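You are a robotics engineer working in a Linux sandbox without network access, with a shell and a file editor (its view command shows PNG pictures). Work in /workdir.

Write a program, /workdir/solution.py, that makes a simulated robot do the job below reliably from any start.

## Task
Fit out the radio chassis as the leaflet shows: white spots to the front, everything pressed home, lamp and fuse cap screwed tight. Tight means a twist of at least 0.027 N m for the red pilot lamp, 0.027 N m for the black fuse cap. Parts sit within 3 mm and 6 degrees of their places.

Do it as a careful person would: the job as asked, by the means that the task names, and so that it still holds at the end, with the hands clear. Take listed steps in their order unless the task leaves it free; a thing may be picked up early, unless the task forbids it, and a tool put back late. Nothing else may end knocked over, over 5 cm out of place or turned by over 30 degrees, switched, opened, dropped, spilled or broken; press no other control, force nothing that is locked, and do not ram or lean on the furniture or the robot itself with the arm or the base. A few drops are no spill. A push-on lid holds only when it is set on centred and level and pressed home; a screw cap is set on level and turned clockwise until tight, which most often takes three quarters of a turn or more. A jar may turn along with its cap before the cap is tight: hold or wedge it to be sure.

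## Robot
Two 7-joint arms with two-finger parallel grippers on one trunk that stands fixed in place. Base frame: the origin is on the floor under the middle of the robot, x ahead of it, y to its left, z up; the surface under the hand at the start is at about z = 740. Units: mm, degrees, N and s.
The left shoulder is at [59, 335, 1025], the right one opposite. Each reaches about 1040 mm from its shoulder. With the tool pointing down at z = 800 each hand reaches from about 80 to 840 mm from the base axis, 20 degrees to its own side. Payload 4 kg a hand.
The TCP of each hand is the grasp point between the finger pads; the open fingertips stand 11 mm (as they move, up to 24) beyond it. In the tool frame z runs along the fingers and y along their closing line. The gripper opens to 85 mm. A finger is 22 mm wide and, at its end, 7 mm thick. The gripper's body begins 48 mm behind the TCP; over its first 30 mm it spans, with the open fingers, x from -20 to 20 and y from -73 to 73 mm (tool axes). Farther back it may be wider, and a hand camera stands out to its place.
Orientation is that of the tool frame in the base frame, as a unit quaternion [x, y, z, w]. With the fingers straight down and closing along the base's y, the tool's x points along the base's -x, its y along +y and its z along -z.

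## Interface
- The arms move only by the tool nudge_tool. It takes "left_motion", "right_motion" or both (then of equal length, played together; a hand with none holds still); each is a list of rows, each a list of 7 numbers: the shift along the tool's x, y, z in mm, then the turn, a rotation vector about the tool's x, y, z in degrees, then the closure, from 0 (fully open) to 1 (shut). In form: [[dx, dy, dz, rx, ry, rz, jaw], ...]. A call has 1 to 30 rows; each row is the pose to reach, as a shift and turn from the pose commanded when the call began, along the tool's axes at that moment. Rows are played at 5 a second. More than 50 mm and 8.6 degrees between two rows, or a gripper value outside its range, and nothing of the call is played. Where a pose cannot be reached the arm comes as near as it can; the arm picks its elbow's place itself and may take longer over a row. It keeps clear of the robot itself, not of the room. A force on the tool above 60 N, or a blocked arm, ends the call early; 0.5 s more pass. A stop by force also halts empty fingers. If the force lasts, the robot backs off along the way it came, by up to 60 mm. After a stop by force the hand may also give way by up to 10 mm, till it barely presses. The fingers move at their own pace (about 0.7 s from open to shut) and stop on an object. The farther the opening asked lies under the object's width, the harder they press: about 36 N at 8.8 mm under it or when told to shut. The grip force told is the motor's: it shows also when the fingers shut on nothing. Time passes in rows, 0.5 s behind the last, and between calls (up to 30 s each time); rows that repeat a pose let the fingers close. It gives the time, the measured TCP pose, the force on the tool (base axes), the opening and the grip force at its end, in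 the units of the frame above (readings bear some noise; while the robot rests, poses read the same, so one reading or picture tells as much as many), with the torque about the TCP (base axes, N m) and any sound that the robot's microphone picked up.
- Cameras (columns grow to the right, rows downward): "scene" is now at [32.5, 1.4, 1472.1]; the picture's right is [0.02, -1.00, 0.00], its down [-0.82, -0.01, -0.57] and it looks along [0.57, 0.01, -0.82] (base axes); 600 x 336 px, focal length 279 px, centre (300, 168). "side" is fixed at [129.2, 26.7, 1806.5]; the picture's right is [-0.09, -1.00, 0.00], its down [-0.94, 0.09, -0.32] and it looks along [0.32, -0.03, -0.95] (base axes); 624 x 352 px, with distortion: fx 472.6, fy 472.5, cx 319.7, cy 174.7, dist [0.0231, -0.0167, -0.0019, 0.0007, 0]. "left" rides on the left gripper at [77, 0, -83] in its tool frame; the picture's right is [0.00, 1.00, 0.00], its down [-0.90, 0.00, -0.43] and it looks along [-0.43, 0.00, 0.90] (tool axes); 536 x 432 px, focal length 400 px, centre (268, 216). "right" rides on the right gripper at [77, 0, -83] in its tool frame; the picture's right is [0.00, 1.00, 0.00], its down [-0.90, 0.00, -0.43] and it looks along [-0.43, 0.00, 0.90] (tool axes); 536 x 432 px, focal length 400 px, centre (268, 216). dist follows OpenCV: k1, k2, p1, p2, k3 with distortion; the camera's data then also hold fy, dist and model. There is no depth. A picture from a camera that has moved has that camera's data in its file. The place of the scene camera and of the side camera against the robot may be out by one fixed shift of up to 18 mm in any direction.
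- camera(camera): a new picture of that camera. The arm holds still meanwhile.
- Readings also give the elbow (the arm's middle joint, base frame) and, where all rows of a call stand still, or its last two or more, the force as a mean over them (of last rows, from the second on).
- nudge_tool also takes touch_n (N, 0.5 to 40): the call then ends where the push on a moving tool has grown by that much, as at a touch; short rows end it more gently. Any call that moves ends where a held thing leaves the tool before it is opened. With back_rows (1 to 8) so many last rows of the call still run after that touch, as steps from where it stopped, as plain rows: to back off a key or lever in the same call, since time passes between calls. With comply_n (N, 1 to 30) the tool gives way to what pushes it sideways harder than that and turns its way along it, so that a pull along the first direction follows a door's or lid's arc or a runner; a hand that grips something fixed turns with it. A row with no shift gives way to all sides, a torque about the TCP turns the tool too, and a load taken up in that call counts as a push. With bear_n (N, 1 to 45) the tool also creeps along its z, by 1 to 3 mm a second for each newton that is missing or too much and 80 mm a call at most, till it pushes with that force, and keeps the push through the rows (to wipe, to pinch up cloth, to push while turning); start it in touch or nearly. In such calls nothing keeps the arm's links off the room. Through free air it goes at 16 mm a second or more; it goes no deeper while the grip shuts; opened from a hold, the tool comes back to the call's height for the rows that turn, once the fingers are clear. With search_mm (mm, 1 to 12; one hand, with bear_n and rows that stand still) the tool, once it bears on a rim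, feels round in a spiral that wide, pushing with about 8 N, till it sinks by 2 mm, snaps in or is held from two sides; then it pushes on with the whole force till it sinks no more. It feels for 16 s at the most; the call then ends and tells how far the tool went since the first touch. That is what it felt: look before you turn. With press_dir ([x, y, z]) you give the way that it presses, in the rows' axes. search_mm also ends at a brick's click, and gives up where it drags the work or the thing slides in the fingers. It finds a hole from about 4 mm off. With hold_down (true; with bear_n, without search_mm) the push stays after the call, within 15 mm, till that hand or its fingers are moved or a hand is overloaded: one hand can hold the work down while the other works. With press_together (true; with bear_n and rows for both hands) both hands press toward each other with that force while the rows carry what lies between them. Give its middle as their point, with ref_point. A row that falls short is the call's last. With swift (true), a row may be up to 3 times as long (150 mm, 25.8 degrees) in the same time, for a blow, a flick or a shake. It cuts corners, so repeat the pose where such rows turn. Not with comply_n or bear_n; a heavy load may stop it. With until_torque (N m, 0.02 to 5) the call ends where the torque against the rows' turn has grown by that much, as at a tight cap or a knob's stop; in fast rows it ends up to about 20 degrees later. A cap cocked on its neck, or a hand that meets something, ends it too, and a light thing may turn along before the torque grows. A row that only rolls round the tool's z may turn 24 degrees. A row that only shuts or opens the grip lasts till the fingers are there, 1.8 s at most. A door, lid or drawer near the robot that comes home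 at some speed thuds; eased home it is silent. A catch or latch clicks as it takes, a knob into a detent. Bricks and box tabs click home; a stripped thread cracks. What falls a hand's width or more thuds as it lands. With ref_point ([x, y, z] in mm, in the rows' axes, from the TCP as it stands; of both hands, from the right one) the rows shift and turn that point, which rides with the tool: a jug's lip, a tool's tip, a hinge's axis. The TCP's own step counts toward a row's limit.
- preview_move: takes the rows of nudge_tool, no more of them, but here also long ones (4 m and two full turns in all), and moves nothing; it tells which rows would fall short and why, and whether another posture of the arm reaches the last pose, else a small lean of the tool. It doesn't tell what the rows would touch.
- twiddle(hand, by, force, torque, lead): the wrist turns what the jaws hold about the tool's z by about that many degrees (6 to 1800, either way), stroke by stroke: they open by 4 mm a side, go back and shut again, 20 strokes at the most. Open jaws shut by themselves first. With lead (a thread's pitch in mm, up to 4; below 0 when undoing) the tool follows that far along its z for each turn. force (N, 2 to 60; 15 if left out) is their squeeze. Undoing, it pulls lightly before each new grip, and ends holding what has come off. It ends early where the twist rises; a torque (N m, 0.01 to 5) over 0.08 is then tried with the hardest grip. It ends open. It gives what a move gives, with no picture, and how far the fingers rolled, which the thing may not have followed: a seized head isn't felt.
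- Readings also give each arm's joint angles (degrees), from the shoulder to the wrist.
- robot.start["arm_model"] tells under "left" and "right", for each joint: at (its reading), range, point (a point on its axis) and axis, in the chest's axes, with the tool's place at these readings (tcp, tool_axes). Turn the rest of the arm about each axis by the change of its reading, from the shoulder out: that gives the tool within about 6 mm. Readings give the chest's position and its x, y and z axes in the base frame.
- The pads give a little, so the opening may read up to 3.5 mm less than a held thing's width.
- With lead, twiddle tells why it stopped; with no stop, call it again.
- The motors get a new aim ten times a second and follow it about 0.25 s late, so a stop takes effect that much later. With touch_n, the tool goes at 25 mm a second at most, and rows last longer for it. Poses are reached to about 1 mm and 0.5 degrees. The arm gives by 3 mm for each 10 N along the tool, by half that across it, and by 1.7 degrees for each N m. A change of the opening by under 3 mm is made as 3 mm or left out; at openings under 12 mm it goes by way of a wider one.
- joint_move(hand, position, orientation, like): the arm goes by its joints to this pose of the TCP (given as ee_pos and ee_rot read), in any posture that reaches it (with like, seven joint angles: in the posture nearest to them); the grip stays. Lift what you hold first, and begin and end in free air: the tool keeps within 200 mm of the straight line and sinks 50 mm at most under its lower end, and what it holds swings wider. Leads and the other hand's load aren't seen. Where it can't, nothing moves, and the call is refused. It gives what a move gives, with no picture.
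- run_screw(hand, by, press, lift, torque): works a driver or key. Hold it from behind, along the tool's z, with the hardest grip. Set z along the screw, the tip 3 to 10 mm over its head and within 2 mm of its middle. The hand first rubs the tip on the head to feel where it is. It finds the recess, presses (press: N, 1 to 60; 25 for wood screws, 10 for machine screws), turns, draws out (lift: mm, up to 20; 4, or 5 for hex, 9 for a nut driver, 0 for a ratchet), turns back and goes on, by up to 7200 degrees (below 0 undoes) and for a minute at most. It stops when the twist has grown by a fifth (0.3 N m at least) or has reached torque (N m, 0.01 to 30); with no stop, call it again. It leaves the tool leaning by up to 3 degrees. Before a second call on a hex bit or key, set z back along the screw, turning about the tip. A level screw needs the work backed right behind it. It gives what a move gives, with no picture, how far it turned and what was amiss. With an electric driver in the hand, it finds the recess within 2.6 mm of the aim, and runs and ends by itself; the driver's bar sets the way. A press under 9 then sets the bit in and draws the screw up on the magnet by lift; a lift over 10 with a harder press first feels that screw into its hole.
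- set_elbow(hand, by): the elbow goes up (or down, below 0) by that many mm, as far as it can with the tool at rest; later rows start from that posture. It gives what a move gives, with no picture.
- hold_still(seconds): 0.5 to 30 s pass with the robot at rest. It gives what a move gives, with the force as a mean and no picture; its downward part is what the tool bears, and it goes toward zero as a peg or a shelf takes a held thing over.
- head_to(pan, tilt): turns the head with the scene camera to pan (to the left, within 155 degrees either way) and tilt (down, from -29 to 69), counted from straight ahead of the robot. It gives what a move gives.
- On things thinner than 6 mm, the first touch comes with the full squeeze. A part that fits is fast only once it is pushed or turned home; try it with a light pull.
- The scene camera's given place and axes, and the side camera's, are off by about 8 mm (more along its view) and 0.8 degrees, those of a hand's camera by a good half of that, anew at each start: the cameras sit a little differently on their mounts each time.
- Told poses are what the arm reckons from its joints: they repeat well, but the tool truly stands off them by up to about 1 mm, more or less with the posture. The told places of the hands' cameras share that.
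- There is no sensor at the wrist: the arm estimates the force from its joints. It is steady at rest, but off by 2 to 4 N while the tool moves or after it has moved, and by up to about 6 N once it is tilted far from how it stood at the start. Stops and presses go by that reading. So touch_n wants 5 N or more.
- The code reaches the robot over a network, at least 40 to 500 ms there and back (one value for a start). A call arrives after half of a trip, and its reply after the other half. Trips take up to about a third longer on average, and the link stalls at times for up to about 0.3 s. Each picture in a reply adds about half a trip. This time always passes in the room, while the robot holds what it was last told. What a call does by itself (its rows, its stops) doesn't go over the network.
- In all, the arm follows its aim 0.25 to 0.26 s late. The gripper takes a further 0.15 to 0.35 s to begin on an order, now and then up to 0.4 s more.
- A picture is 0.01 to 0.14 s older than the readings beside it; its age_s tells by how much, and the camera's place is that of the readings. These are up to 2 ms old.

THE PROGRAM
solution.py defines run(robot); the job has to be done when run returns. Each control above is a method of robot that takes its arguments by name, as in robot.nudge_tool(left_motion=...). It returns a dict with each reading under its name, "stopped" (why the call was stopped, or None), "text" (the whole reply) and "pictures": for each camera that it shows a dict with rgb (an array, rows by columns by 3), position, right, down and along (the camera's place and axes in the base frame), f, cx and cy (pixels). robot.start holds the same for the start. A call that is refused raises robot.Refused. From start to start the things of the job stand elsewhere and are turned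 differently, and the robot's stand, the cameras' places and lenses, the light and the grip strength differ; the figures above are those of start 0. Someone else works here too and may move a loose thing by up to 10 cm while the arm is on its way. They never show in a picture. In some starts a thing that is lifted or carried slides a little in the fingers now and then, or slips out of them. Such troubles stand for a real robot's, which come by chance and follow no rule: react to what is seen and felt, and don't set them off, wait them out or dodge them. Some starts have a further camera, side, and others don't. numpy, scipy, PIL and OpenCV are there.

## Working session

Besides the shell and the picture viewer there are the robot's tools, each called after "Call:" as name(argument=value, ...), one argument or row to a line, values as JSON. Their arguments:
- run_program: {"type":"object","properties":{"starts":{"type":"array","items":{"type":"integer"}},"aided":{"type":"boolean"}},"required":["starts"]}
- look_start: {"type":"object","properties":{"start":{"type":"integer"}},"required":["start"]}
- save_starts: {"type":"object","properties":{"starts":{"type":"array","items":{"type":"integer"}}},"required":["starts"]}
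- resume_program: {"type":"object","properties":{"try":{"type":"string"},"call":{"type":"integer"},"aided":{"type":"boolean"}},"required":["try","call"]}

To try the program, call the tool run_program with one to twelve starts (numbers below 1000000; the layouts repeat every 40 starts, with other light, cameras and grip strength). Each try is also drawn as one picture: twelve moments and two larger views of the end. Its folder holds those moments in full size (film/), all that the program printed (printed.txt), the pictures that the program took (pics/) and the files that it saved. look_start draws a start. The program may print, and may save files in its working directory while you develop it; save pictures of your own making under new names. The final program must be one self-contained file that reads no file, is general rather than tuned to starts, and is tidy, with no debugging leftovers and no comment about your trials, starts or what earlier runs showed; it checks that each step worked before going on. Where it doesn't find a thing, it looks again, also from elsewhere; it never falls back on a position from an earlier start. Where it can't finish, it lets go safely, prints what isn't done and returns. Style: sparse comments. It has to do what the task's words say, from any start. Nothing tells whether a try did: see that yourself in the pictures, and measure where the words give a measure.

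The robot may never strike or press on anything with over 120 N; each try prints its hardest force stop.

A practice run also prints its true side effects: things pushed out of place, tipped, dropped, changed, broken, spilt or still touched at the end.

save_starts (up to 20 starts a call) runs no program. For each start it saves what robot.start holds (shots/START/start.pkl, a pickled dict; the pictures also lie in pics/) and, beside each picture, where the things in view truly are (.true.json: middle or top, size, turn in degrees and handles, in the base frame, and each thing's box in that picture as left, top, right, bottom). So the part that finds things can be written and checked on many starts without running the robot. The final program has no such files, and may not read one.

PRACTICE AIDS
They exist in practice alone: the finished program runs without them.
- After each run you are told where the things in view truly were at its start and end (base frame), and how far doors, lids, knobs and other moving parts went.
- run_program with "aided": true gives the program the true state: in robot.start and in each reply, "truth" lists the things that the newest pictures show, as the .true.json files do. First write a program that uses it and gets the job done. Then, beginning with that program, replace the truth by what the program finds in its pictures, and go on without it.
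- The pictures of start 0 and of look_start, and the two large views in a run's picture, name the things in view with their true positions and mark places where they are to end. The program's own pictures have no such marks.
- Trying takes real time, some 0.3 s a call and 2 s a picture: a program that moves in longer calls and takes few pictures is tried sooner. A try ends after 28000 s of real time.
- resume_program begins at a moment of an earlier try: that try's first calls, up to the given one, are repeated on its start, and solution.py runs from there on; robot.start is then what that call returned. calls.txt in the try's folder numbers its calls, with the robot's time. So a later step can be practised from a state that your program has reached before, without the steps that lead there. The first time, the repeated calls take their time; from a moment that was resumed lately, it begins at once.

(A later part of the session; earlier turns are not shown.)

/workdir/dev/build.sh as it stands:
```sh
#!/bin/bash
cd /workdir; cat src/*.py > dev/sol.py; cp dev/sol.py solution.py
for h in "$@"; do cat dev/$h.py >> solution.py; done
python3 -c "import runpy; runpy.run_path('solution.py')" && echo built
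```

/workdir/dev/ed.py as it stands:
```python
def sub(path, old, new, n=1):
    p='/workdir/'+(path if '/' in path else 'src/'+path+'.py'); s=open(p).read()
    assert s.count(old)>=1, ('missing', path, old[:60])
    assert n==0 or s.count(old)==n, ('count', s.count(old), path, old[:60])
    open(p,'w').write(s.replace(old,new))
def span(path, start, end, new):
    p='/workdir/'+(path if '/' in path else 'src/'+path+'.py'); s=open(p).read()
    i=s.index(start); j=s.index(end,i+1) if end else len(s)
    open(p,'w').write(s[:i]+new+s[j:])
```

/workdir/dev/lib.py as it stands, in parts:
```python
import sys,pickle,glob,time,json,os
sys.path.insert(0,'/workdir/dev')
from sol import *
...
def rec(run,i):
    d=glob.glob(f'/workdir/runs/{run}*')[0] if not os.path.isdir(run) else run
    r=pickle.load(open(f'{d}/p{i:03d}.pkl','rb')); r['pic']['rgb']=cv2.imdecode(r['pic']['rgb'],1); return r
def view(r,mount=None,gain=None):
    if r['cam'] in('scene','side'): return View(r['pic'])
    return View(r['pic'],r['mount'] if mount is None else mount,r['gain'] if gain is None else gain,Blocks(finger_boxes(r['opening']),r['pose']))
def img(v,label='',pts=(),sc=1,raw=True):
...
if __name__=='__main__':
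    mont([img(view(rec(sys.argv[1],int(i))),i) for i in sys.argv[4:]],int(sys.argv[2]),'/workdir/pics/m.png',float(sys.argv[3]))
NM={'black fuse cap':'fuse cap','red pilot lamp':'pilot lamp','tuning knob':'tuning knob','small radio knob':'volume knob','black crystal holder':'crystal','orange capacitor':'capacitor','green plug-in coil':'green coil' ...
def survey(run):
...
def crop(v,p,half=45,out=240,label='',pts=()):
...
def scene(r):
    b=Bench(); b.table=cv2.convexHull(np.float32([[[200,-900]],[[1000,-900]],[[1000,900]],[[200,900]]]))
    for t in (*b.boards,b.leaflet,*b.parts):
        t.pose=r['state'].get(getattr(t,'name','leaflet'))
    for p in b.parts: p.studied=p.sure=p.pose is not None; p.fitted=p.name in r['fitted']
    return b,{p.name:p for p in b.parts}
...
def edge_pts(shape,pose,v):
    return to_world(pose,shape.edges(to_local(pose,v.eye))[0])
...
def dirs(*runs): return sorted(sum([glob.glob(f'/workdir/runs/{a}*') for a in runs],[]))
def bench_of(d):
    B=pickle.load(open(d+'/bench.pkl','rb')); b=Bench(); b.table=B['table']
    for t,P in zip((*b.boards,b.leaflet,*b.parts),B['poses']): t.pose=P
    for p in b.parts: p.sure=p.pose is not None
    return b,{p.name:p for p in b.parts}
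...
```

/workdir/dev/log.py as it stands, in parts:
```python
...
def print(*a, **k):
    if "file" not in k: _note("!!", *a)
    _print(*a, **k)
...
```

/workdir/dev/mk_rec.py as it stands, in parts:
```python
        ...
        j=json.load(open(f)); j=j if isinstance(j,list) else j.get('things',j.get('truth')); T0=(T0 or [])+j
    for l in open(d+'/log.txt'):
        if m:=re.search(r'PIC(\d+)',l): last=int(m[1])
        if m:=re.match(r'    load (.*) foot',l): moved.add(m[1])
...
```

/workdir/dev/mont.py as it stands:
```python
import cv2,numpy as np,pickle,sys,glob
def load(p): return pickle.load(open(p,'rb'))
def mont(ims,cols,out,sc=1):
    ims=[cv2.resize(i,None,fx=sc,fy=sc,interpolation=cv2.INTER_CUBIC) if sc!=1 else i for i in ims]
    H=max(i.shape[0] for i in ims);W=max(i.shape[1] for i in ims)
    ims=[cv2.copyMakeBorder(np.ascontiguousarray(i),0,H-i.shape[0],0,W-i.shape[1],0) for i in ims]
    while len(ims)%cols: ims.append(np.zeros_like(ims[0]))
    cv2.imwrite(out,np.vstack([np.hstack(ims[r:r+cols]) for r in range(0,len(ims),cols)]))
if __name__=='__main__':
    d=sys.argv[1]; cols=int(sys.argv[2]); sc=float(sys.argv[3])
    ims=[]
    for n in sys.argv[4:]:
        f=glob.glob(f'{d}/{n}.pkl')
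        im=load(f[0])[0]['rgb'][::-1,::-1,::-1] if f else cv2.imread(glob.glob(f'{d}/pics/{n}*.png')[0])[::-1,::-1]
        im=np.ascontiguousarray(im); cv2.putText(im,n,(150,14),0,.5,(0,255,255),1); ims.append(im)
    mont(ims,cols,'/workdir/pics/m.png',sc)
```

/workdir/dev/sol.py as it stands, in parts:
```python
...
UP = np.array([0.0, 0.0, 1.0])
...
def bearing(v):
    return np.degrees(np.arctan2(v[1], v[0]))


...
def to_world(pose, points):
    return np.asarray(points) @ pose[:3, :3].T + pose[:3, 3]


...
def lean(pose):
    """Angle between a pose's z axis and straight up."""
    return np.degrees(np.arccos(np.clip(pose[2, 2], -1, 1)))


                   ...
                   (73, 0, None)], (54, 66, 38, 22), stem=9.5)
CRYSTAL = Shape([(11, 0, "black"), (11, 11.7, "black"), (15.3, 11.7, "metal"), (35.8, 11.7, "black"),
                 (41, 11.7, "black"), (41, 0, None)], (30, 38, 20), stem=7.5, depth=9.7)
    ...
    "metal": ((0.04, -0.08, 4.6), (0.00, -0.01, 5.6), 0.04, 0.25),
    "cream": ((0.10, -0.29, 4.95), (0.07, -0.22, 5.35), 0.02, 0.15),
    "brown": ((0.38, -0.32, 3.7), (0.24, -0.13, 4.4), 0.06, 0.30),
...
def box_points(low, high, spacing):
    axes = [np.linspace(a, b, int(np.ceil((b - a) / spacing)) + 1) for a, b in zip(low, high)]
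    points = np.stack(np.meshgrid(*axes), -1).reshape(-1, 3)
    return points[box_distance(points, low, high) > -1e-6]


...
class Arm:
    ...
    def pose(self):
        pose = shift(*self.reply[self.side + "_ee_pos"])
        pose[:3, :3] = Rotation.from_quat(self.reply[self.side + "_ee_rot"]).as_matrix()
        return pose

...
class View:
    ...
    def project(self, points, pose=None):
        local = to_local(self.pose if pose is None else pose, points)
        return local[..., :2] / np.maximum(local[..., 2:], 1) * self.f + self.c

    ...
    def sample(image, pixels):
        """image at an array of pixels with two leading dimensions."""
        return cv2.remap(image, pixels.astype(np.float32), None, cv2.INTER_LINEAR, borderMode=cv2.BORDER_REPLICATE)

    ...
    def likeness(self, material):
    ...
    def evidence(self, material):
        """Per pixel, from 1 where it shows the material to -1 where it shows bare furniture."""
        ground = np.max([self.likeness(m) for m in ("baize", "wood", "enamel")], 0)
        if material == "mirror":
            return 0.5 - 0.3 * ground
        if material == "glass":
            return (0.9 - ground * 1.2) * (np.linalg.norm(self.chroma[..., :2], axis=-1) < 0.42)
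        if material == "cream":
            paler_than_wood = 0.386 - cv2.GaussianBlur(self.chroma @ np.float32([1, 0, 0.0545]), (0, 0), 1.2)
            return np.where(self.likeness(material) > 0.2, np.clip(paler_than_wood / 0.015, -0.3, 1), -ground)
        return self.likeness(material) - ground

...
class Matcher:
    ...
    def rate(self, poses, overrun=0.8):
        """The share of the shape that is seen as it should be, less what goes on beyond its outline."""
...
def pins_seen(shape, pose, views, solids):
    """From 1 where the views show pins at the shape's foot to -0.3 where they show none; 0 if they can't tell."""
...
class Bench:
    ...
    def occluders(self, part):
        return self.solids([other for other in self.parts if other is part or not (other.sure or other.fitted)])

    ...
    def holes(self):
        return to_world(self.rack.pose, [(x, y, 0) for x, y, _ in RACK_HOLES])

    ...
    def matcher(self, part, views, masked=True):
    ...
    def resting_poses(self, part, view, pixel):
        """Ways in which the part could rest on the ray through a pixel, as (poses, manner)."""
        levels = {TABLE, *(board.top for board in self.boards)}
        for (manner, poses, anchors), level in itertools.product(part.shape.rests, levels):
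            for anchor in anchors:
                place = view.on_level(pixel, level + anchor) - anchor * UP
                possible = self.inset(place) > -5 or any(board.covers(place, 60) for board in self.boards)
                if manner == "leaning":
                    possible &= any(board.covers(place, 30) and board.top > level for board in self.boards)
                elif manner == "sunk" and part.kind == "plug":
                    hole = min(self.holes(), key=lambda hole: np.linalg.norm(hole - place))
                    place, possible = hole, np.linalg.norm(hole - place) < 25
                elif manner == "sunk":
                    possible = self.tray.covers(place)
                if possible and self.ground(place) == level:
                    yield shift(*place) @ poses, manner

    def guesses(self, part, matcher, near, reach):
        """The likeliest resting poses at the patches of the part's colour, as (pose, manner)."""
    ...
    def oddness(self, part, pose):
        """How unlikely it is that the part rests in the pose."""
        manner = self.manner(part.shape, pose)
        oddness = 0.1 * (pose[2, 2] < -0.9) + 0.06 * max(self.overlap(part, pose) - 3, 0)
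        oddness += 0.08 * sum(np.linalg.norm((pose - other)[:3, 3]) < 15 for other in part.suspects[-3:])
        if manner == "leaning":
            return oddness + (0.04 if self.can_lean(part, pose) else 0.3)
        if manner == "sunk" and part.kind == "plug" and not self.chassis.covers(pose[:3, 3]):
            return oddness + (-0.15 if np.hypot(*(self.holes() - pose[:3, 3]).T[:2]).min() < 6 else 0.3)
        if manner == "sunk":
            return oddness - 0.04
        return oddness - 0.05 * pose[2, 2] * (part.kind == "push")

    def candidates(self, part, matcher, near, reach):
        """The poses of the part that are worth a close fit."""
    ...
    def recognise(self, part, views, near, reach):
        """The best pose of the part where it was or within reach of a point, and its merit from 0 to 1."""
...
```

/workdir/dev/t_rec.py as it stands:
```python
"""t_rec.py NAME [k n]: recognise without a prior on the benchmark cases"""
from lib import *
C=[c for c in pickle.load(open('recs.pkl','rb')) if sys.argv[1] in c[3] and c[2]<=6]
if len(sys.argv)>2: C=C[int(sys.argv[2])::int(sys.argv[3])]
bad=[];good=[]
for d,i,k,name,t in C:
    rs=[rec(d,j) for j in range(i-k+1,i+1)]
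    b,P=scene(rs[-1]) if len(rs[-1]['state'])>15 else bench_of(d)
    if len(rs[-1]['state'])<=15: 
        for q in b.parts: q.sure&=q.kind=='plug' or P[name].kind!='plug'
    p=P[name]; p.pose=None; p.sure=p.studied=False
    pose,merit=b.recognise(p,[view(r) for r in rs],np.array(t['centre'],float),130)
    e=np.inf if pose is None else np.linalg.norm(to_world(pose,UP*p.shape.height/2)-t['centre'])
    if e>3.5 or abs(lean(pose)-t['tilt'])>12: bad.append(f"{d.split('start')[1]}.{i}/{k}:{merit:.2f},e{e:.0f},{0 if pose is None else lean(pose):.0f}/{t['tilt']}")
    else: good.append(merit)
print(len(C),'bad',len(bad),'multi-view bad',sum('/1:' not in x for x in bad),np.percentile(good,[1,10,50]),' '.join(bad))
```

```bash
cd /workdir/dev && python3 - <<'E'
from ed import *
sub('e_bench','''                    hole = min(self.holes(), key=lambda hole: np.linalg.norm(hole - place))
                    place, possible = hole, np.linalg.norm(hole - place) < 25
''','''                    offset = min(place - self.holes(), key=np.linalg.norm)
                    place, possible = place - offset * (not part.shape.depth), np.linalg.norm(offset) < 25
''')
sub('e_bench','''            return oddness + (-0.15 if np.hypot(*(self.holes() - pose[:3, 3]).T[:2]).min() < 6 else 0.3)
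''','''            play = 12 if part.shape.depth else 7
            return oddness + (-0.15 if np.hypot(*(self.holes() - pose[:3, 3]).T[:2]).min() < play else 0.3)
''')
E
cd .. && dev/build.sh log && rm -rf /tmp/v2 && mkdir /tmp/v2 && cp dev/{lib,sol,mont,t_rec}.py dev/recs.pkl /tmp/v2/ && sed -i "s#sys.path.insert(0,'/workdir/dev')##" /tmp/v2/lib.py && sed -i 's/(15.3, 11.7, "metal")/(15.3, 11.7, "mirror")/' /tmp/v2/sol.py && export OMP_NUM_THREADS=1 && (cd dev && python3 t_rec.py crystal > /tmp/a.txt &) ; cd /tmp/v2 && python3 t_rec.py crystal > /tmp/b.txt; sleep 8; cut -c1-60 /tmp/a.txt; cat /tmp/b.txt
```

```text
built
333 bad 42 multi-view bad 10 [0.34 0.4  0.79] 129.47/1:0.49,
333 bad 75 multi-view bad 30 [0.4 0.6 0.7] 124.12/6:0.66,e4,0/0 129.12/6:0.60,e12,90/90 129.42/2:0.52,e11,90/90 129.43/1:0.22,e107,0/90 129.47/1:0.42,e9,90/90 153.41/1:0.52,e4,90/90 153.42/1:0.42,e5,89/90 153.43/1:0.28,e87,90/90 153.48/2:0.18,e129,90/90 153.49/1:0.53,e4,90/90 153.53/1:0.29,e131,0/90 156.55/2:0.14,e134,0/108 156.56/1:0.59,e4,116/108 167.41/1:0.21,e94,90/99 167.44/2:0.19,e141,90/90 167.45/1:0.29,e5,90/90 182.37/1:0.55,e9,90/90 182.45/1:0.52,e10,90/90 184.12/6:0.51,e4,100/90 187.42/1:0.24,e9,65/90 196.40/2:0.16,e132,90/108 199.48/1:0.18,e6,90/90 201.37/1:0.48,e12,84/90 201.55/1:0.67,e3,102/90 201.63/1:0.12,e172,90/90 202.44/2:0.43,e100,0/90 202.45/1:0.34,e104,90/90 203.37/1:0.26,e121,90/109 203.41/1:0.15,e15,90/90 205.37/1:0.62,e12,77/109 205.51/1:0.26,e10,90/90 214.37/1:0.39,e4,90/90 214.40/2:0.48,e11,90/90 214.41/1:0.24,e25,0/90 218.36/2:0.10,e124,90/90 218.37/1:0.27,e9,108/90 227.36/2:0.31,e105,90/90 227.37/1:0.41,e11,90/90 217.36/2:0.65,e4,90/90 217.37/1:0.58,e4,80/90 219.12/6:0.02,e140,0/108 220.12/6:0.52,e7,93/90 220.43/2:0.58,e10,90/90 221.41/1:0.50,e10,62/108 221.45/2:0.49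,e11,90/90 221.46/1:0.26,e8,90/90 226.46/1:0.15,e24,90/90 229.12/6:0.48,e12,88/90 229.36/2:0.00,einf,0/90 229.37/1:0.23,e95,90/90 229.41/1:0.22,e70,0/90 231.37/1:0.47,e19,90/90 251.49/1:0.50,e11,90/90 1004.12/6:0.70,e4,0/0 1007.37/1:0.16,e121,90/99 1009.12/6:0.17,e131,0/90 1009.41/2:0.09,e138,90/90 1009.42/1:0.16,e102,0/90 1027.36/2:0.60,e10,87/90 1027.37/1:0.27,e95,90/90 1034.12/6:0.42,e9,48/109 1037.70/1:0.69,e2,121/108 1038.36/2:0.18,e98,90/90 1038.37/1:0.26,e103,90/90 1013.5/1:0.57,e3,20/90 1013.21/1:0.15,e100,0/90 1013.5/1:0.44,e11,180/90 1013.14/2:0.26,e11,180/90 1013.15/1:0.49,e13,90/90 1042.12/6:0.26,e72,0/90 1042.44/2:0.30,e111,90/90 1042.45/1:0.29,e104,90/90 1073.41/2:0.71,e14,90/91 1073.42/1:0.49,e16,90/91 1076.40/2:0.17,e133,90/108
```

```bash
cd /workdir; export OMP_NUM_THREADS=1; for v in 2 3; do mkdir -p /tmp/v$v; cp dev/{lib,sol,mont,t_rec}.py dev/recs.pkl /tmp/v$v/; sed -i "s#sys.path.insert(0,'/workdir/dev')##" /tmp/v$v/lib.py; done
python3 - <<'E'
for v,expr in ((2,'np.maximum(self.likeness(material) - ground, 0.0)'),(3,'np.maximum(self.likeness(material), 0.4 - 0.4 * self.likeness("black"))')):
    p=f'/tmp/v{v}/sol.py'; s=open(p).read()
    s=s.replace('(15.3, 11.7, "metal")','(15.3, 11.7, "foil")').replace('    "cream": ((0.10','    "foil": ((0.04, -0.08, 4.6), (0.00, -0.01, 5.6), 0.04, 0.25),\n    "cream": ((0.10')
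    s=s.replace('        if material == "glass":','        if material == "foil":\n            return '+expr+'\n        if material == "glass":')
    open(p,'w').write(s)
E
(cd /tmp/v3 && python3 t_rec.py crystal > /tmp/c.txt) & cd /tmp/v2 && python3 t_rec.py crystal > /tmp/b.txt; wait; for f in a b c; do cut -d']' -f1 /tmp/$f.txt; tr ' ' '\n' < /tmp/$f.txt | grep "/[2-6]:" | tr '\n' ' '; echo; done
```

```text
333 bad 42 multi-view bad 10 [0.34 0.4  0.79
184.12/6:0.60,e5,105/90 218.36/2:0.12,e122,90/90 219.12/6:0.46,e11,68/108 229.12/6:0.71,e4,93/90 229.36/2:0.63,e11,90/90 1034.12/6:0.53,e11,62/109 1013.10/2:0.38,e16,90/90 1013.20/2:0.31,e10,90/90 1013.14/2:0.12,e130,0/90 1073.41/2:0.85,e14,90/91 
333 bad 41 multi-view bad 8 [0.51 0.63 0.79
172.48/2:0.50,e4,89/90 184.12/6:0.60,e5,105/90 218.36/2:0.12,e122,90/90 220.12/6:0.50,e4,79/90 229.12/6:0.71,e4,93/90 229.36/2:0.63,e11,90/90 1013.14/2:0.12,e130,0/90 1073.41/2:0.85,e14,90/91 
333 bad 41 multi-view bad 10 [0.44 0.63 0.79
124.12/6:0.64,e4,0/0 184.12/6:0.60,e4,101/90 218.36/2:0.12,e122,90/90 220.12/6:0.52,e4,79/90 229.12/6:0.70,e4,94/90 229.36/2:0.64,e11,90/90 1004.12/6:0.68,e4,0/0 1034.12/6:0.56,e11,62/109 1013.14/2:0.09,e134,90/90 1073.41/2:0.87,e14,89/91 
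```

```bash
cd /workdir/dev && python3 - <<'E'
from ed import *
sub('a_model','(15.3, 11.7, "metal")','(15.3, 11.7, "foil")')
sub('a_model','    "cream": ((0.10','    "foil": ((0.04, -0.08, 4.6), (0.00, -0.01, 5.6), 0.04, 0.25),\n    "cream": ((0.10')
sub('c_view','        if material == "glass":','        if material == "foil":\n            return np.maximum(self.likeness(material) - ground, 0)\n        if material == "glass":')
E
cd .. && dev/build.sh log && cd dev && cat > tmp.py <<'E'
from lib import *
ims=[]
for d,i,k,name,t in pickle.load(open('recs.pkl','rb')):
    if name!='crystal' or k!=2 or f"{d.split('start')[1]}.{i}" not in('218.36','229.36','1013.14','1073.41'): continue
    rs=[rec(d,j) for j in range(i-k+1,i+1)]; V=[view(r) for r in rs]; b,P=scene(rs[-1]); p=P[name]; p.studied=False
    pose,merit=b.recognise(p,V,p.centre,130); m=b.matcher(p,V); so=b.occluders(p)
    print(d[-8:],'with prior',round(merit,2),(to_world(pose,UP*20.5)-t['centre']).round(1),[(m.rate(q[None])[0].round(2),round(pins_seen(p.shape,q,V,so),2)) for q in(pose,pose@p.shape.flip)],[v.sample(v.chroma,v.project(to_world(pose,UP*26)[None,None]+9*UP))[0,0] for v in V])
    ims+=[crop(v,t['centre'],36,190,d[-4:],[(edge_pts(p.shape,pose,v),(0,0,255)),(to_world(pose,p.shape.pins),(0,255,0))]) for v in V]
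mont(ims,8,'/workdir/pics/m.png',1)
E
python3 tmp.py
```

```text
built
start218 with prior 1.05 [ 0.9 -0.5  0.9] [(np.float64(0.74), np.float32(0.84)), (np.float64(0.72), np.float32(-0.25))] [array([ 0.03, -0.08,  5.  ], dtype=float32), array([ 0.02, -0.06,  5.06], dtype=float32)]
start229 with prior 0.97 [-0.8  0.6  4.1] [(np.float64(0.58), np.float32(0.87)), (np.float64(0.64), np.float32(-0.26))] [array([ 0.03, -0.07,  4.88], dtype=float32), array([ 0.02, -0.04,  5.19], dtype=float32)]
tart1013 with prior 0.89 [ 0.8 -1.  -0.3] [(np.float64(0.5), np.float32(0.86)), (np.float64(0.52), np.float32(-0.26))] [array([ 0.09, -0.09,  3.47], dtype=float32), array([ 0.08, -0.07,  3.68], dtype=float32)]
tart1073 with prior 0.85 [-10.    1.5 -10.2] [(np.float64(0.65), np.float32(0.87)), (np.float64(0.59), np.float32(-0.16))] [array([ 0.03, -0.08,  4.6 ], dtype=float32), array([ 0.02, -0.05,  4.84], dtype=float32)]
```

View /workdir/pics/m.png

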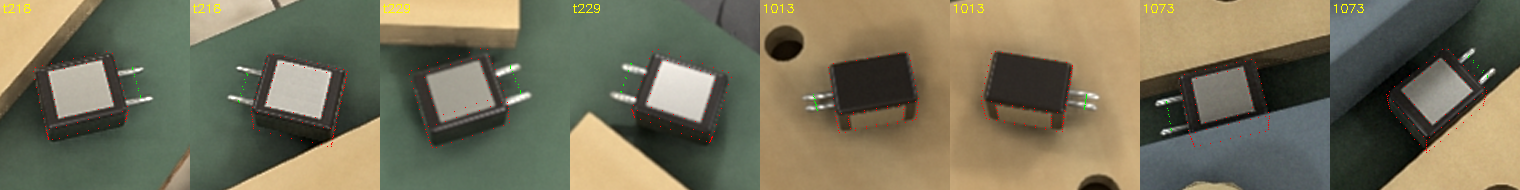

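```bash
cd /workdir/dev && cat > tmp.py <<'E'
from lib import *
for d,i,k,name,t in pickle.load(open('recs.pkl','rb')):
    if name!='crystal' or k!=2 or f"{d.split('start')[1]}.{i}" not in('218.36','1013.14'): continue
    rs=[rec(d,j) for j in range(i-k+1,i+1)]; V=[view(r) for r in rs]; b,P=scene(rs[-1]); p=P[name]; c=p.centre; true=p.pose; p.pose=None; p.sure=False
    m=b.matcher(p,V); print(d[-8:],m.rate(true[None]))
    for v,mask in zip(V,m.masks):
        u=v.project(c).astype(int); w=(slice(u[1]-35,u[1]+35),slice(u[0]-35,u[0]+35))
        print('  px',(v.evidence('black')[w]>.4).sum(),mask[w].mean().round(2))
    print('  ',[(np.linalg.norm(to_world(q,UP*26)-c).round(),round(lean(q)),mm[:3],round(m.rate(q[None])[0],2)) for q,mm in b.guesses(p,m,c,130)][:5])
    print('  ',[(np.linalg.norm(to_world(q,UP*26)-c).round(),round(lean(q)),round(m.rate(q[None])[0],2),round(b.oddness(p,q),2)) for q in b.candidates(p,m,c,130)])
E
python3 tmp.py | sed 's/np.float64//g'; cd ..; grep "blue coil" runs/023_start1053/log.txt | head -4;  grep "plan blue coil" runs/02[12]_start1013/log.txt | cut -c1-200 | grep LAY; cd dev; cat > tmp.py <<'E'
from lib import *
for d in dirs('020_start1013','023_start1053','015_start133'):
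    b,P=bench_of(d); print(d[-5:],b.leaflet.pose[:2,3],bearing(b.leaflet.pose[:3,0]),P['blue coil'].pose[:3,3],P['grey valve'].pose[:3,3])
d=dirs('023_start1053')[0]
import re
L=open(d+'/log.txt').read(); i=int(re.findall(r'PIC(\d+)',L[:L.index('plan NONE')])[-1])
ims=[]
for j in (i-1,i,i+2):
    r=rec(d,j); v=view(r); b,P=scene(r)
    pts=np.concatenate([to_world(b.leaflet.pose,box_points(*bx,4)) for bx in b.leaflet.boxes[:1]]); pts=pts[pts[:,2]<741]
    ims.append(img(v,j,[(pts,(0,0,255))]))
mont(ims,3,'/workdir/pics/m.png',.9)
E
python3 tmp.py
```

```text
start218 [0.65]
  px 1051 1.0
  px 1134 1.0
   [((135.0), 180, 'lev', (0.7)), ((126.0), 0, 'lev', (0.68)), ((3.0), 90, 'lev', (0.61)), ((112.0), 180, 'lev', (0.6)), ((117.0), 90, 'lev', (0.58))]
   [((134.0), 180, (0.79), (0.1)), ((127.0), 180, (0.74), (0.1)), ((130.0), 0, (0.72), (0.0)), ((125.0), 0, (0.71), (0.0)), ((130.0), 90, (0.71), (0.0)), ((134.0), 0, (0.65), (0.3)), ((127.0), 0, (0.55), (0.3)), ((130.0), 180, (0.71), (0.4))]
tart1013 [0.48]
  px 1717 1.0
  px 1624 1.0
   [((5.0), 180, 'lev', (0.4)), ((8.0), 180, 'lev', (0.2)), ((138.0), 90, 'lev', (0.19)), ((14.0), 0, 'lev', (0.18)), ((5.0), 90, 'lev', (0.14))]
   [((4.0), 180, (0.45), (0.1)), ((4.0), 180, (0.43), (0.1)), ((145.0), 90, (0.33), (0.0)), ((4.0), 0, (0.39), (0.3)), ((4.0), 0, (0.43), (0.3)), ((145.0), 90, (0.31), (0.0))]
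    recognise blue coil n=6 merit=0.00  (0.2s)
    recognise can over the blue coil n=3 merit=0.62 at=[ 588. -384.  759.] lean=0  (0.4s)
    recognise blue coil n=5 merit=0.57 at=[781.  28. 753.] lean=89  (0.9s)
    recognise blue coil n=2 merit=0.92 at=[780.  28. 753.] lean=89  (0.5s)
runs/021_start1013/log.txt:    plan blue coil LAY left cost=85 w=28/35 tips=[ 1. -4. 48.] from [763. -17. 773.][ -4. -17.  77.] to [681. 132. 792.][  3. -17. 100.] (1.3s)
runs/022_start1013/log.txt:    plan blue coil LAY left cost=97 w=64/71 tips=[ 3. -9. 32.] from [770.  -2. 762.][ -4. -20. -13.] to [585. 123. 781.][ 10. -17.  30.] (5.1s)
rt133 [ 765.91 -190.28] -105.10000000000001 [779.47  28.31 753.88] [689.83  65.74 745.89]
t1013 [ 765.07 -185.9 ] -102.7 [779.96  28.22 754.01] [691.02  65.17 745.99]
t1053 [ 737.99 -187.75] -103.3 [780.86  27.89 752.87] [690.85  65.4  745.91]
```

View /workdir/pics/m.png

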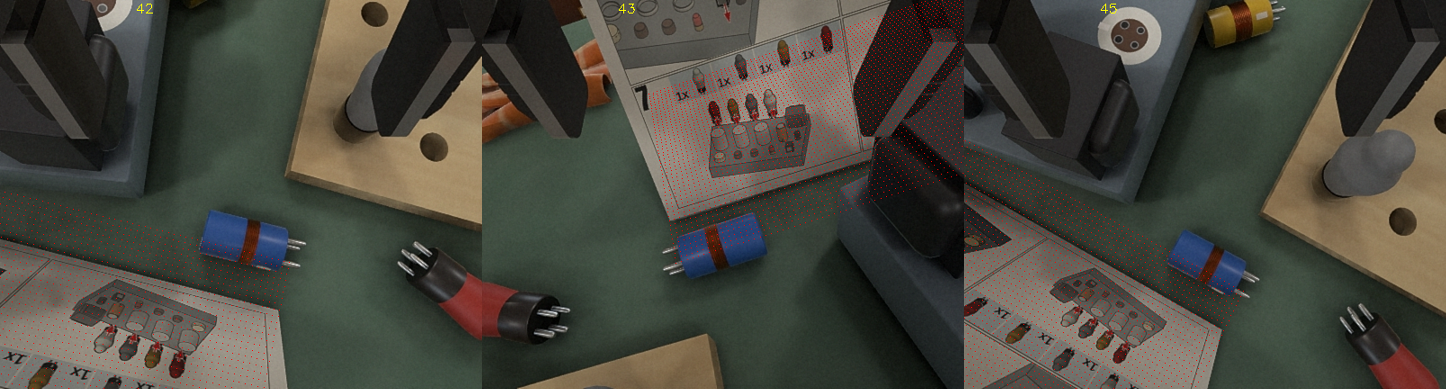

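```bash
cd /workdir && cp -r src bak/src_10 && wc -l src/*.py && cat src/c_view.py
```

```text
   427 src/a_model.py
   185 src/b_arm.py
   262 src/c_view.py
   139 src/d_find.py
   233 src/e_bench.py
   246 src/f_plan.py
   260 src/g_scout.py
   315 src/h_fit.py
  2067 total


# ---------------------------------------------------------------- pictures

class View:
    """A picture with the place of its camera."""

    def __init__(self, picture, mount_error=np.zeros(6), gain=np.ones(3), fingers=None):
        self.f, self.c = picture["f"], np.array([picture["cx"], picture["cy"]]) - 0.5
        self.raw = np.asarray(picture["rgb"], np.float32)
        if picture.get("dist") is not None:
            lens, ideal = (np.array([[self.f, 0, self.c[0]], [0, fy, self.c[1]], [0, 0, 1]])
                           for fy in (picture["fy"], self.f))
            self.raw = cv2.undistort(self.raw, lens, np.asarray(picture["dist"], float), None, ideal)
        self.size = np.array(self.raw.shape[1::-1])
        self.told = shift(*picture["position"])
        self.told[:3, :3] = np.transpose([picture["right"], picture["down"], picture["along"]])
        self.fingers = fingers
        self.correct(mount_error, gain)

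    def correct(self, mount_error, gain):
        self.pose = self.told @ nudged(mount_error)
        self.eye = self.pose[:3, 3]
        self.rgb = self.raw * np.float32(gain)
        self.smooth = cv2.GaussianBlur(self.rgb, (0, 0), 0.7)
        self.chroma, self.maps = chroma(self.smooth), {}

    def project(self, points, pose=None):
        local = to_local(self.pose if pose is None else pose, points)
        return local[..., :2] / np.maximum(local[..., 2:], 1) * self.f + self.c

    def on_level(self, pixels, z):
        flat = (np.asarray(pixels, float) - self.c) / self.f
        ray = flat @ self.pose[:3, :2].T + self.pose[:3, 2]
        return self.eye + ray * (z - self.eye[2]) / np.minimum(ray[..., 2:], -1e-3)

    @staticmethod
    def sample(image, pixels):
        """image at an array of pixels with two leading dimensions."""
        return cv2.remap(image, pixels.astype(np.float32), None, cv2.INTER_LINEAR, borderMode=cv2.BORDER_REPLICATE)

    def sees(self, points, solids=()):
        pixels = self.project(points)
        seen = ((pixels > 2) & (pixels < self.size - 3)).all(-1)
        if self.fingers:
            seen[seen] = ~self.fingers.hides(points[seen], self.eye, 0.8)
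        for solid in solids:
            seen[seen] = ~solid.hides(points[seen], self.eye)
        return seen

    def likeness(self, material):
        if material not in self.maps:
            shade, gloss, hue, brightness = map(np.float32, MATERIALS[material])
            spread = np.array([hue, hue, brightness])
            offset, run = (self.chroma - shade) / spread, (gloss - shade) / spread
            offset -= np.clip(offset @ run / (run @ run), 0, 1)[..., None] * run
            self.maps[material] = 1 / (1 + ((offset * offset) @ np.ones(3, np.float32) / 5) ** 2)
        return self.maps[material]

    @cached_property
    def glints(self):
        """Per pixel, 1 beside something thin and bright, down to -0.3 where there is nothing like it."""
        glint = cv2.morphologyEx(np.log(self.smooth.min(-1) + 15), cv2.MORPH_TOPHAT, np.ones((9, 9)))
        return cv2.blur(cv2.dilate(np.clip(glint * 3 - 0.5, -0.3, 1), np.ones((3, 3))), (3, 3))

    @cached_property
    def detail(self):
        """Per pixel, how much fine pattern there is beyond the camera's grain; 1 and more is plenty."""
        sharp = cv2.GaussianBlur(self.chroma[..., 2], (0, 0), 0.7)
        pattern = cv2.blur(abs(sharp - cv2.GaussianBlur(sharp, (0, 0), 1.5)), (3, 3))
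        return (pattern - np.percentile(pattern, 30)) / 0.02

    def evidence(self, material):
        """Per pixel, from 1 where it shows the material to -1 where it shows bare furniture."""
        ground = np.max([self.likeness(m) for m in ("baize", "wood", "enamel")], 0)
        if material == "mirror":
            return 0.5 - 0.3 * ground
        if material == "foil":
            return np.maximum(self.likeness(material) - ground, 0)
        if material == "glass":
            return (0.9 - ground * 1.2) * (np.linalg.norm(self.chroma[..., :2], axis=-1) < 0.42)
        if material == "cream":
            paler_than_wood = 0.386 - cv2.GaussianBlur(self.chroma @ np.float32([1, 0, 0.0545]), (0, 0), 1.2)
            return np.where(self.likeness(material) > 0.2, np.clip(paler_than_wood / 0.015, -0.3, 1), -ground)
        return self.likeness(material) - ground

    def paint(self, image, points, value, rim=3):
        """Fills the outline of a convex body."""
        points = points[to_local(self.pose, points)[:, 2] > 10]
        if len(points) > 2:
            outline = cv2.convexHull(self.project(points).round().astype(np.int32))
            cv2.polylines(cv2.fillConvexPoly(image, outline, value), [outline], True, value, rim)


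def level_grid(pose, half, cell):
    """Points of a level grid round a pose; rows run along its y, columns along its x."""
    x, y = np.meshgrid(*(np.arange(-int(h / cell), int(h / cell) + 1) * cell for h in half))
    return to_world(pose, np.stack([x, y, 0 * x], -1))


def chroma(rgb):
    """Red and blue against green, and brightness, all as logarithms."""
    log = np.log(np.maximum(rgb, 0) + 6)
    return np.stack([log[..., 0] - log[..., 1], log[..., 2] - log[..., 1], log.mean(-1)], -1).astype(np.float32)


def plan_photo(views, grid, solids=()):
    """The mean chroma that the views show at a grid of points; nan where none sees."""
    total, weight = 0.0, 0.0
    for view in views:
        seen = view.sees(grid, solids)[..., None]
        total, weight = total + seen * view.sample(view.chroma, view.project(grid)), weight + seen
    return np.float32(np.where(weight > 0, total / np.maximum(weight, 1), np.nan))


def match_board(board, views, centre, reach, yaws, cell, solids=()):
    """The pose within reach of centre at which a drawing of the board fits best, and the fit."""
    plan = level_grid(np.eye(4), board.half + 14, cell)[..., :2]
    inside = (abs(plan) < board.half).all(-1)
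    drawing = np.where(inside[..., None], board.colour, BAIZE).astype(np.float32)
    for x, y, radius, colour in board.discs:
        drawing[np.linalg.norm(plan - [x, y], axis=-1) < radius] = colour
    weights = np.float32([1, 1, 0.4])
    drawing = chroma(cv2.GaussianBlur(drawing, (0, 0), 0.8)) * weights
    origin = shift(centre[0], centre[1], board.top)
    grid = level_grid(origin, [np.hypot(*board.half + 14) + reach] * 2, cell)
    photo = plan_photo(views, grid, solids) * weights
    photo = np.where(np.isnan(photo), drawing.mean((0, 1)), photo)
    best = (None, -1.0)
    for yaw in yaws:
        cells = level_grid(rz(yaw), board.half + 14 + reach, cell)[..., :2] / cell + len(grid) // 2
        scores = cv2.matchTemplate(View.sample(photo, cells), drawing, cv2.TM_CCOEFF_NORMED)
        x, y = np.meshgrid(*((np.arange(n) - (n - 1) / 2) * cell for n in scores.shape[::-1]))
        i = np.where(np.hypot(x, y) <= reach, scores, -1).argmax()
        if scores.flat[i] > best[1]:
            best = origin @ rz(yaw) @ shift(x.flat[i], y.flat[i]), float(scores.flat[i])
    return best


def find_leaflet(views, chassis):
    """The pose behind the chassis at which there is paper inside the sheet's rim and none outside."""
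    run = np.linspace(0.05, 0.95, 12)
    rim = np.array([point for t in run for point in ((1, t, 1, 0), (-1, t, -1, 0), (2 * t - 1, 1, 0, 1),
                                                     (2 * t - 1, 0, 0, -1))])
    points, outward = rim[:, [0, 1, 1]] * LEAFLET_CORNER, unit(rim[:, [2, 3, 3]] * LEAFLET_CORNER)
    pose = shift(chassis.pose[0, 3] + 180, chassis.pose[1, 3], TABLE) @ rz(-90)
    for step, count, margin in ((14, 12, 12), (4, 5, 5), (1.5, 3, 3)):
        cells = np.arange(-count, count + 1) * step
        poses = np.array([pose @ shift(x, y) @ rz(turn) for x in cells for y in cells for turn in cells[::2] / 5])
        score = 0.0
        for view in views:
            inner, outer = ((points + side * outward) @ poses[:, :3, :3].transpose(0, 2, 1) + poses[:, None, :3, 3]
                            for side in (-margin, margin))
            paper = [view.sample(view.likeness("paper"), view.project(side)) for side in (inner, outer)]
            score += ((paper[0] - paper[1]) * view.sees(inner, [chassis]) * view.sees(outer, [chassis])).sum(1)
        pose = poses[score.argmax()]
    return pose


def find_edges(view, pixels, normals, materials, reach):
    """Offsets along the normals to the likeliest edges, and how distinct these are."""
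    steps = np.arange(-reach - 1.5, reach + 1.6, 0.5)
    lines = pixels[:, None] + normals[:, None] * steps[:, None]
    sideways = normals[:, None, ::-1] * [1, -1]
    colours = sum(view.sample(view.smooth, lines + k * sideways) for k in (-1.2, 0, 1.2)) / 3
    change = np.linalg.norm(colours[:, 2:] - colours[:, :-2], axis=-1)
    inner = change[:, 1:-1]
    contrast = inner / np.sqrt(colours[:, 2:-2].mean(-1) + 20)
    peak = (inner >= change[:, :-2]) & (inner > change[:, 2:])
    merit = peak * np.sqrt(contrast) * np.exp(-0.5 * (steps[2:-2] / reach) ** 2)
    for material in set(materials) & set(MATERIALS):
        own = view.sample(view.likeness(material), lines[materials == material])
        own = np.pad(own, ((0, 0), (3, 3)), "edge")
        merit[materials == material] *= 1 + 0.7 * (own[:, :-10] - own[:, 10:])
    row, i = np.arange(len(pixels)), merit.argmax(1)
    before, at, after = change[row, i], change[row, i + 1], change[row, i + 2]
    offset = steps[2:-2][i] + 0.25 * np.clip((after - before) / (2 * at - before - after + 1e-6), -1, 1)
    return offset, np.clip(contrast[row, i] * peak[row, i] / 0.6 - 0.35, 0, 1)


def fit_edges(views, outline, draw, spread, reaches=(5, 4, 3, 2, 1.5)):
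    """Moves a model till its edges lie on those of the pictures.

    outline(view, x) gives the model's visible edges, as Shape.edges does, and
    draw(view, x, points) their pixels, for the unknowns x, which are near 0 within spread.
    Returns x, the share of edge points that found an edge, and how many there were.
    """
    spread = np.asarray(spread, float)
    x, support, count = np.zeros(len(spread)), 0.0, 0
    for reach in reaches:
        slopes, offsets, weights = [], [], []
        for view in views:
            points, tangents, materials = outline(view, x)
            if len(points) == 0:
                continue
            pixels = draw(view, x, points)
            normals = unit(draw(view, x, points + 0.3 * tangents) - pixels)[:, ::-1] * [-1, 1]
            offset, weight = find_edges(view, pixels, normals, materials, reach)
            slopes.append(np.transpose([((draw(view, x + 0.01 * d, points) - pixels) * normals).sum(1) / 0.01
                                        for d in np.eye(len(x))]))
            offsets.append(offset)
            weights.append(weight)
        if not slopes:
            return x, 0.0, 0
        slope, offset, weight = map(np.concatenate, (slopes, offsets, weights))
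        step = np.zeros(len(x))
        for scale in (0.7 * reach, 0.45 * reach, 0.3 * reach, 0.3 * reach):
            w = weight / (1 + ((offset - slope @ step) / max(scale, 0.6)) ** 2) ** 2 / 2
            step = np.linalg.solve(slope.T * w @ slope + np.diag(spread ** -2), slope.T * w @ offset - x / spread ** 2)
        x = x + step
        support, count = float(np.mean(weight * (abs(offset - slope @ step) < 0.9))), len(offset)
    return x, support, count


def board_outline(board, view, pose, solids):
    edges = board.edges()
    seen = view.sees(to_world(pose, edges[0]), solids)
    return [column[seen] for column in edges]


def refine_board(board, pose, views, solids=(), spread=(5, 5, 2)):
    def moved(x):
        return pose @ shift(x[0], x[1]) @ rz(x[2])

    outlines = {view: board_outline(board, view, pose, solids) for view in views}
    x, support, count = fit_edges(views, lambda view, x: outlines[view],
                                  lambda view, x, points: view.project(to_world(moved(x), points)), spread)
    return moved(x), support, count


def calibrate_camera(chassis, views):
    """From views at several wrist turns: the error of the camera's mount and the chassis pose."""
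    rough = {}
    for view in views:
        yaw = bearing(chassis.pose[:3, 0])
        pose, _ = match_board(chassis, [view], chassis.pose[:3, 3], 24, yaw + np.arange(-2, 2.1), 2)
        points = board_outline(chassis, view, pose, [chassis])[0]
        x, support, _ = fit_edges([view], lambda v, x: board_outline(chassis, v, pose, [chassis]),
                                  lambda v, x, p: v.project(to_world(pose @ nudged(x), p)),
                                  (6, 6, 10, 0.6, 0.6, 2), (12, 10, 8, 6, 4, 3, 2, 1.5))
        if support > 0.45:
            rough[view] = points, view.project(to_world(pose @ nudged(x), points))
    if len(rough) < 3:
        return np.zeros(6), chassis.pose, np.inf

    def chassis_pose(x):
        return chassis.pose @ shift(x[6], x[7]) @ rz(x[8])

    def misses(x):
        seen = [view.project(to_world(chassis_pose(x), points), view.told @ nudged(x)) - pixels
                for view, (points, pixels) in rough.items()]
        return np.r_[np.concatenate(seen).ravel(), x[:6] / [3, 3, 6, 0.25, 0.25, 0.25]]

    solution = least_squares(misses, np.zeros(9), loss="soft_l1")
    return solution.x[:6], chassis_pose(solution.x), float(np.sqrt(np.mean(solution.fun ** 2)))


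def colour_gain(chassis, views):
    """The factors that give the chassis its known colour."""
    grid = level_grid(chassis.pose, chassis.half - 5, 6)
    colours = [view.sample(view.raw, view.project(grid))[view.sees(grid, [chassis])] for view in views]
    return chassis.colour / np.median(np.concatenate(colours), 0)
```

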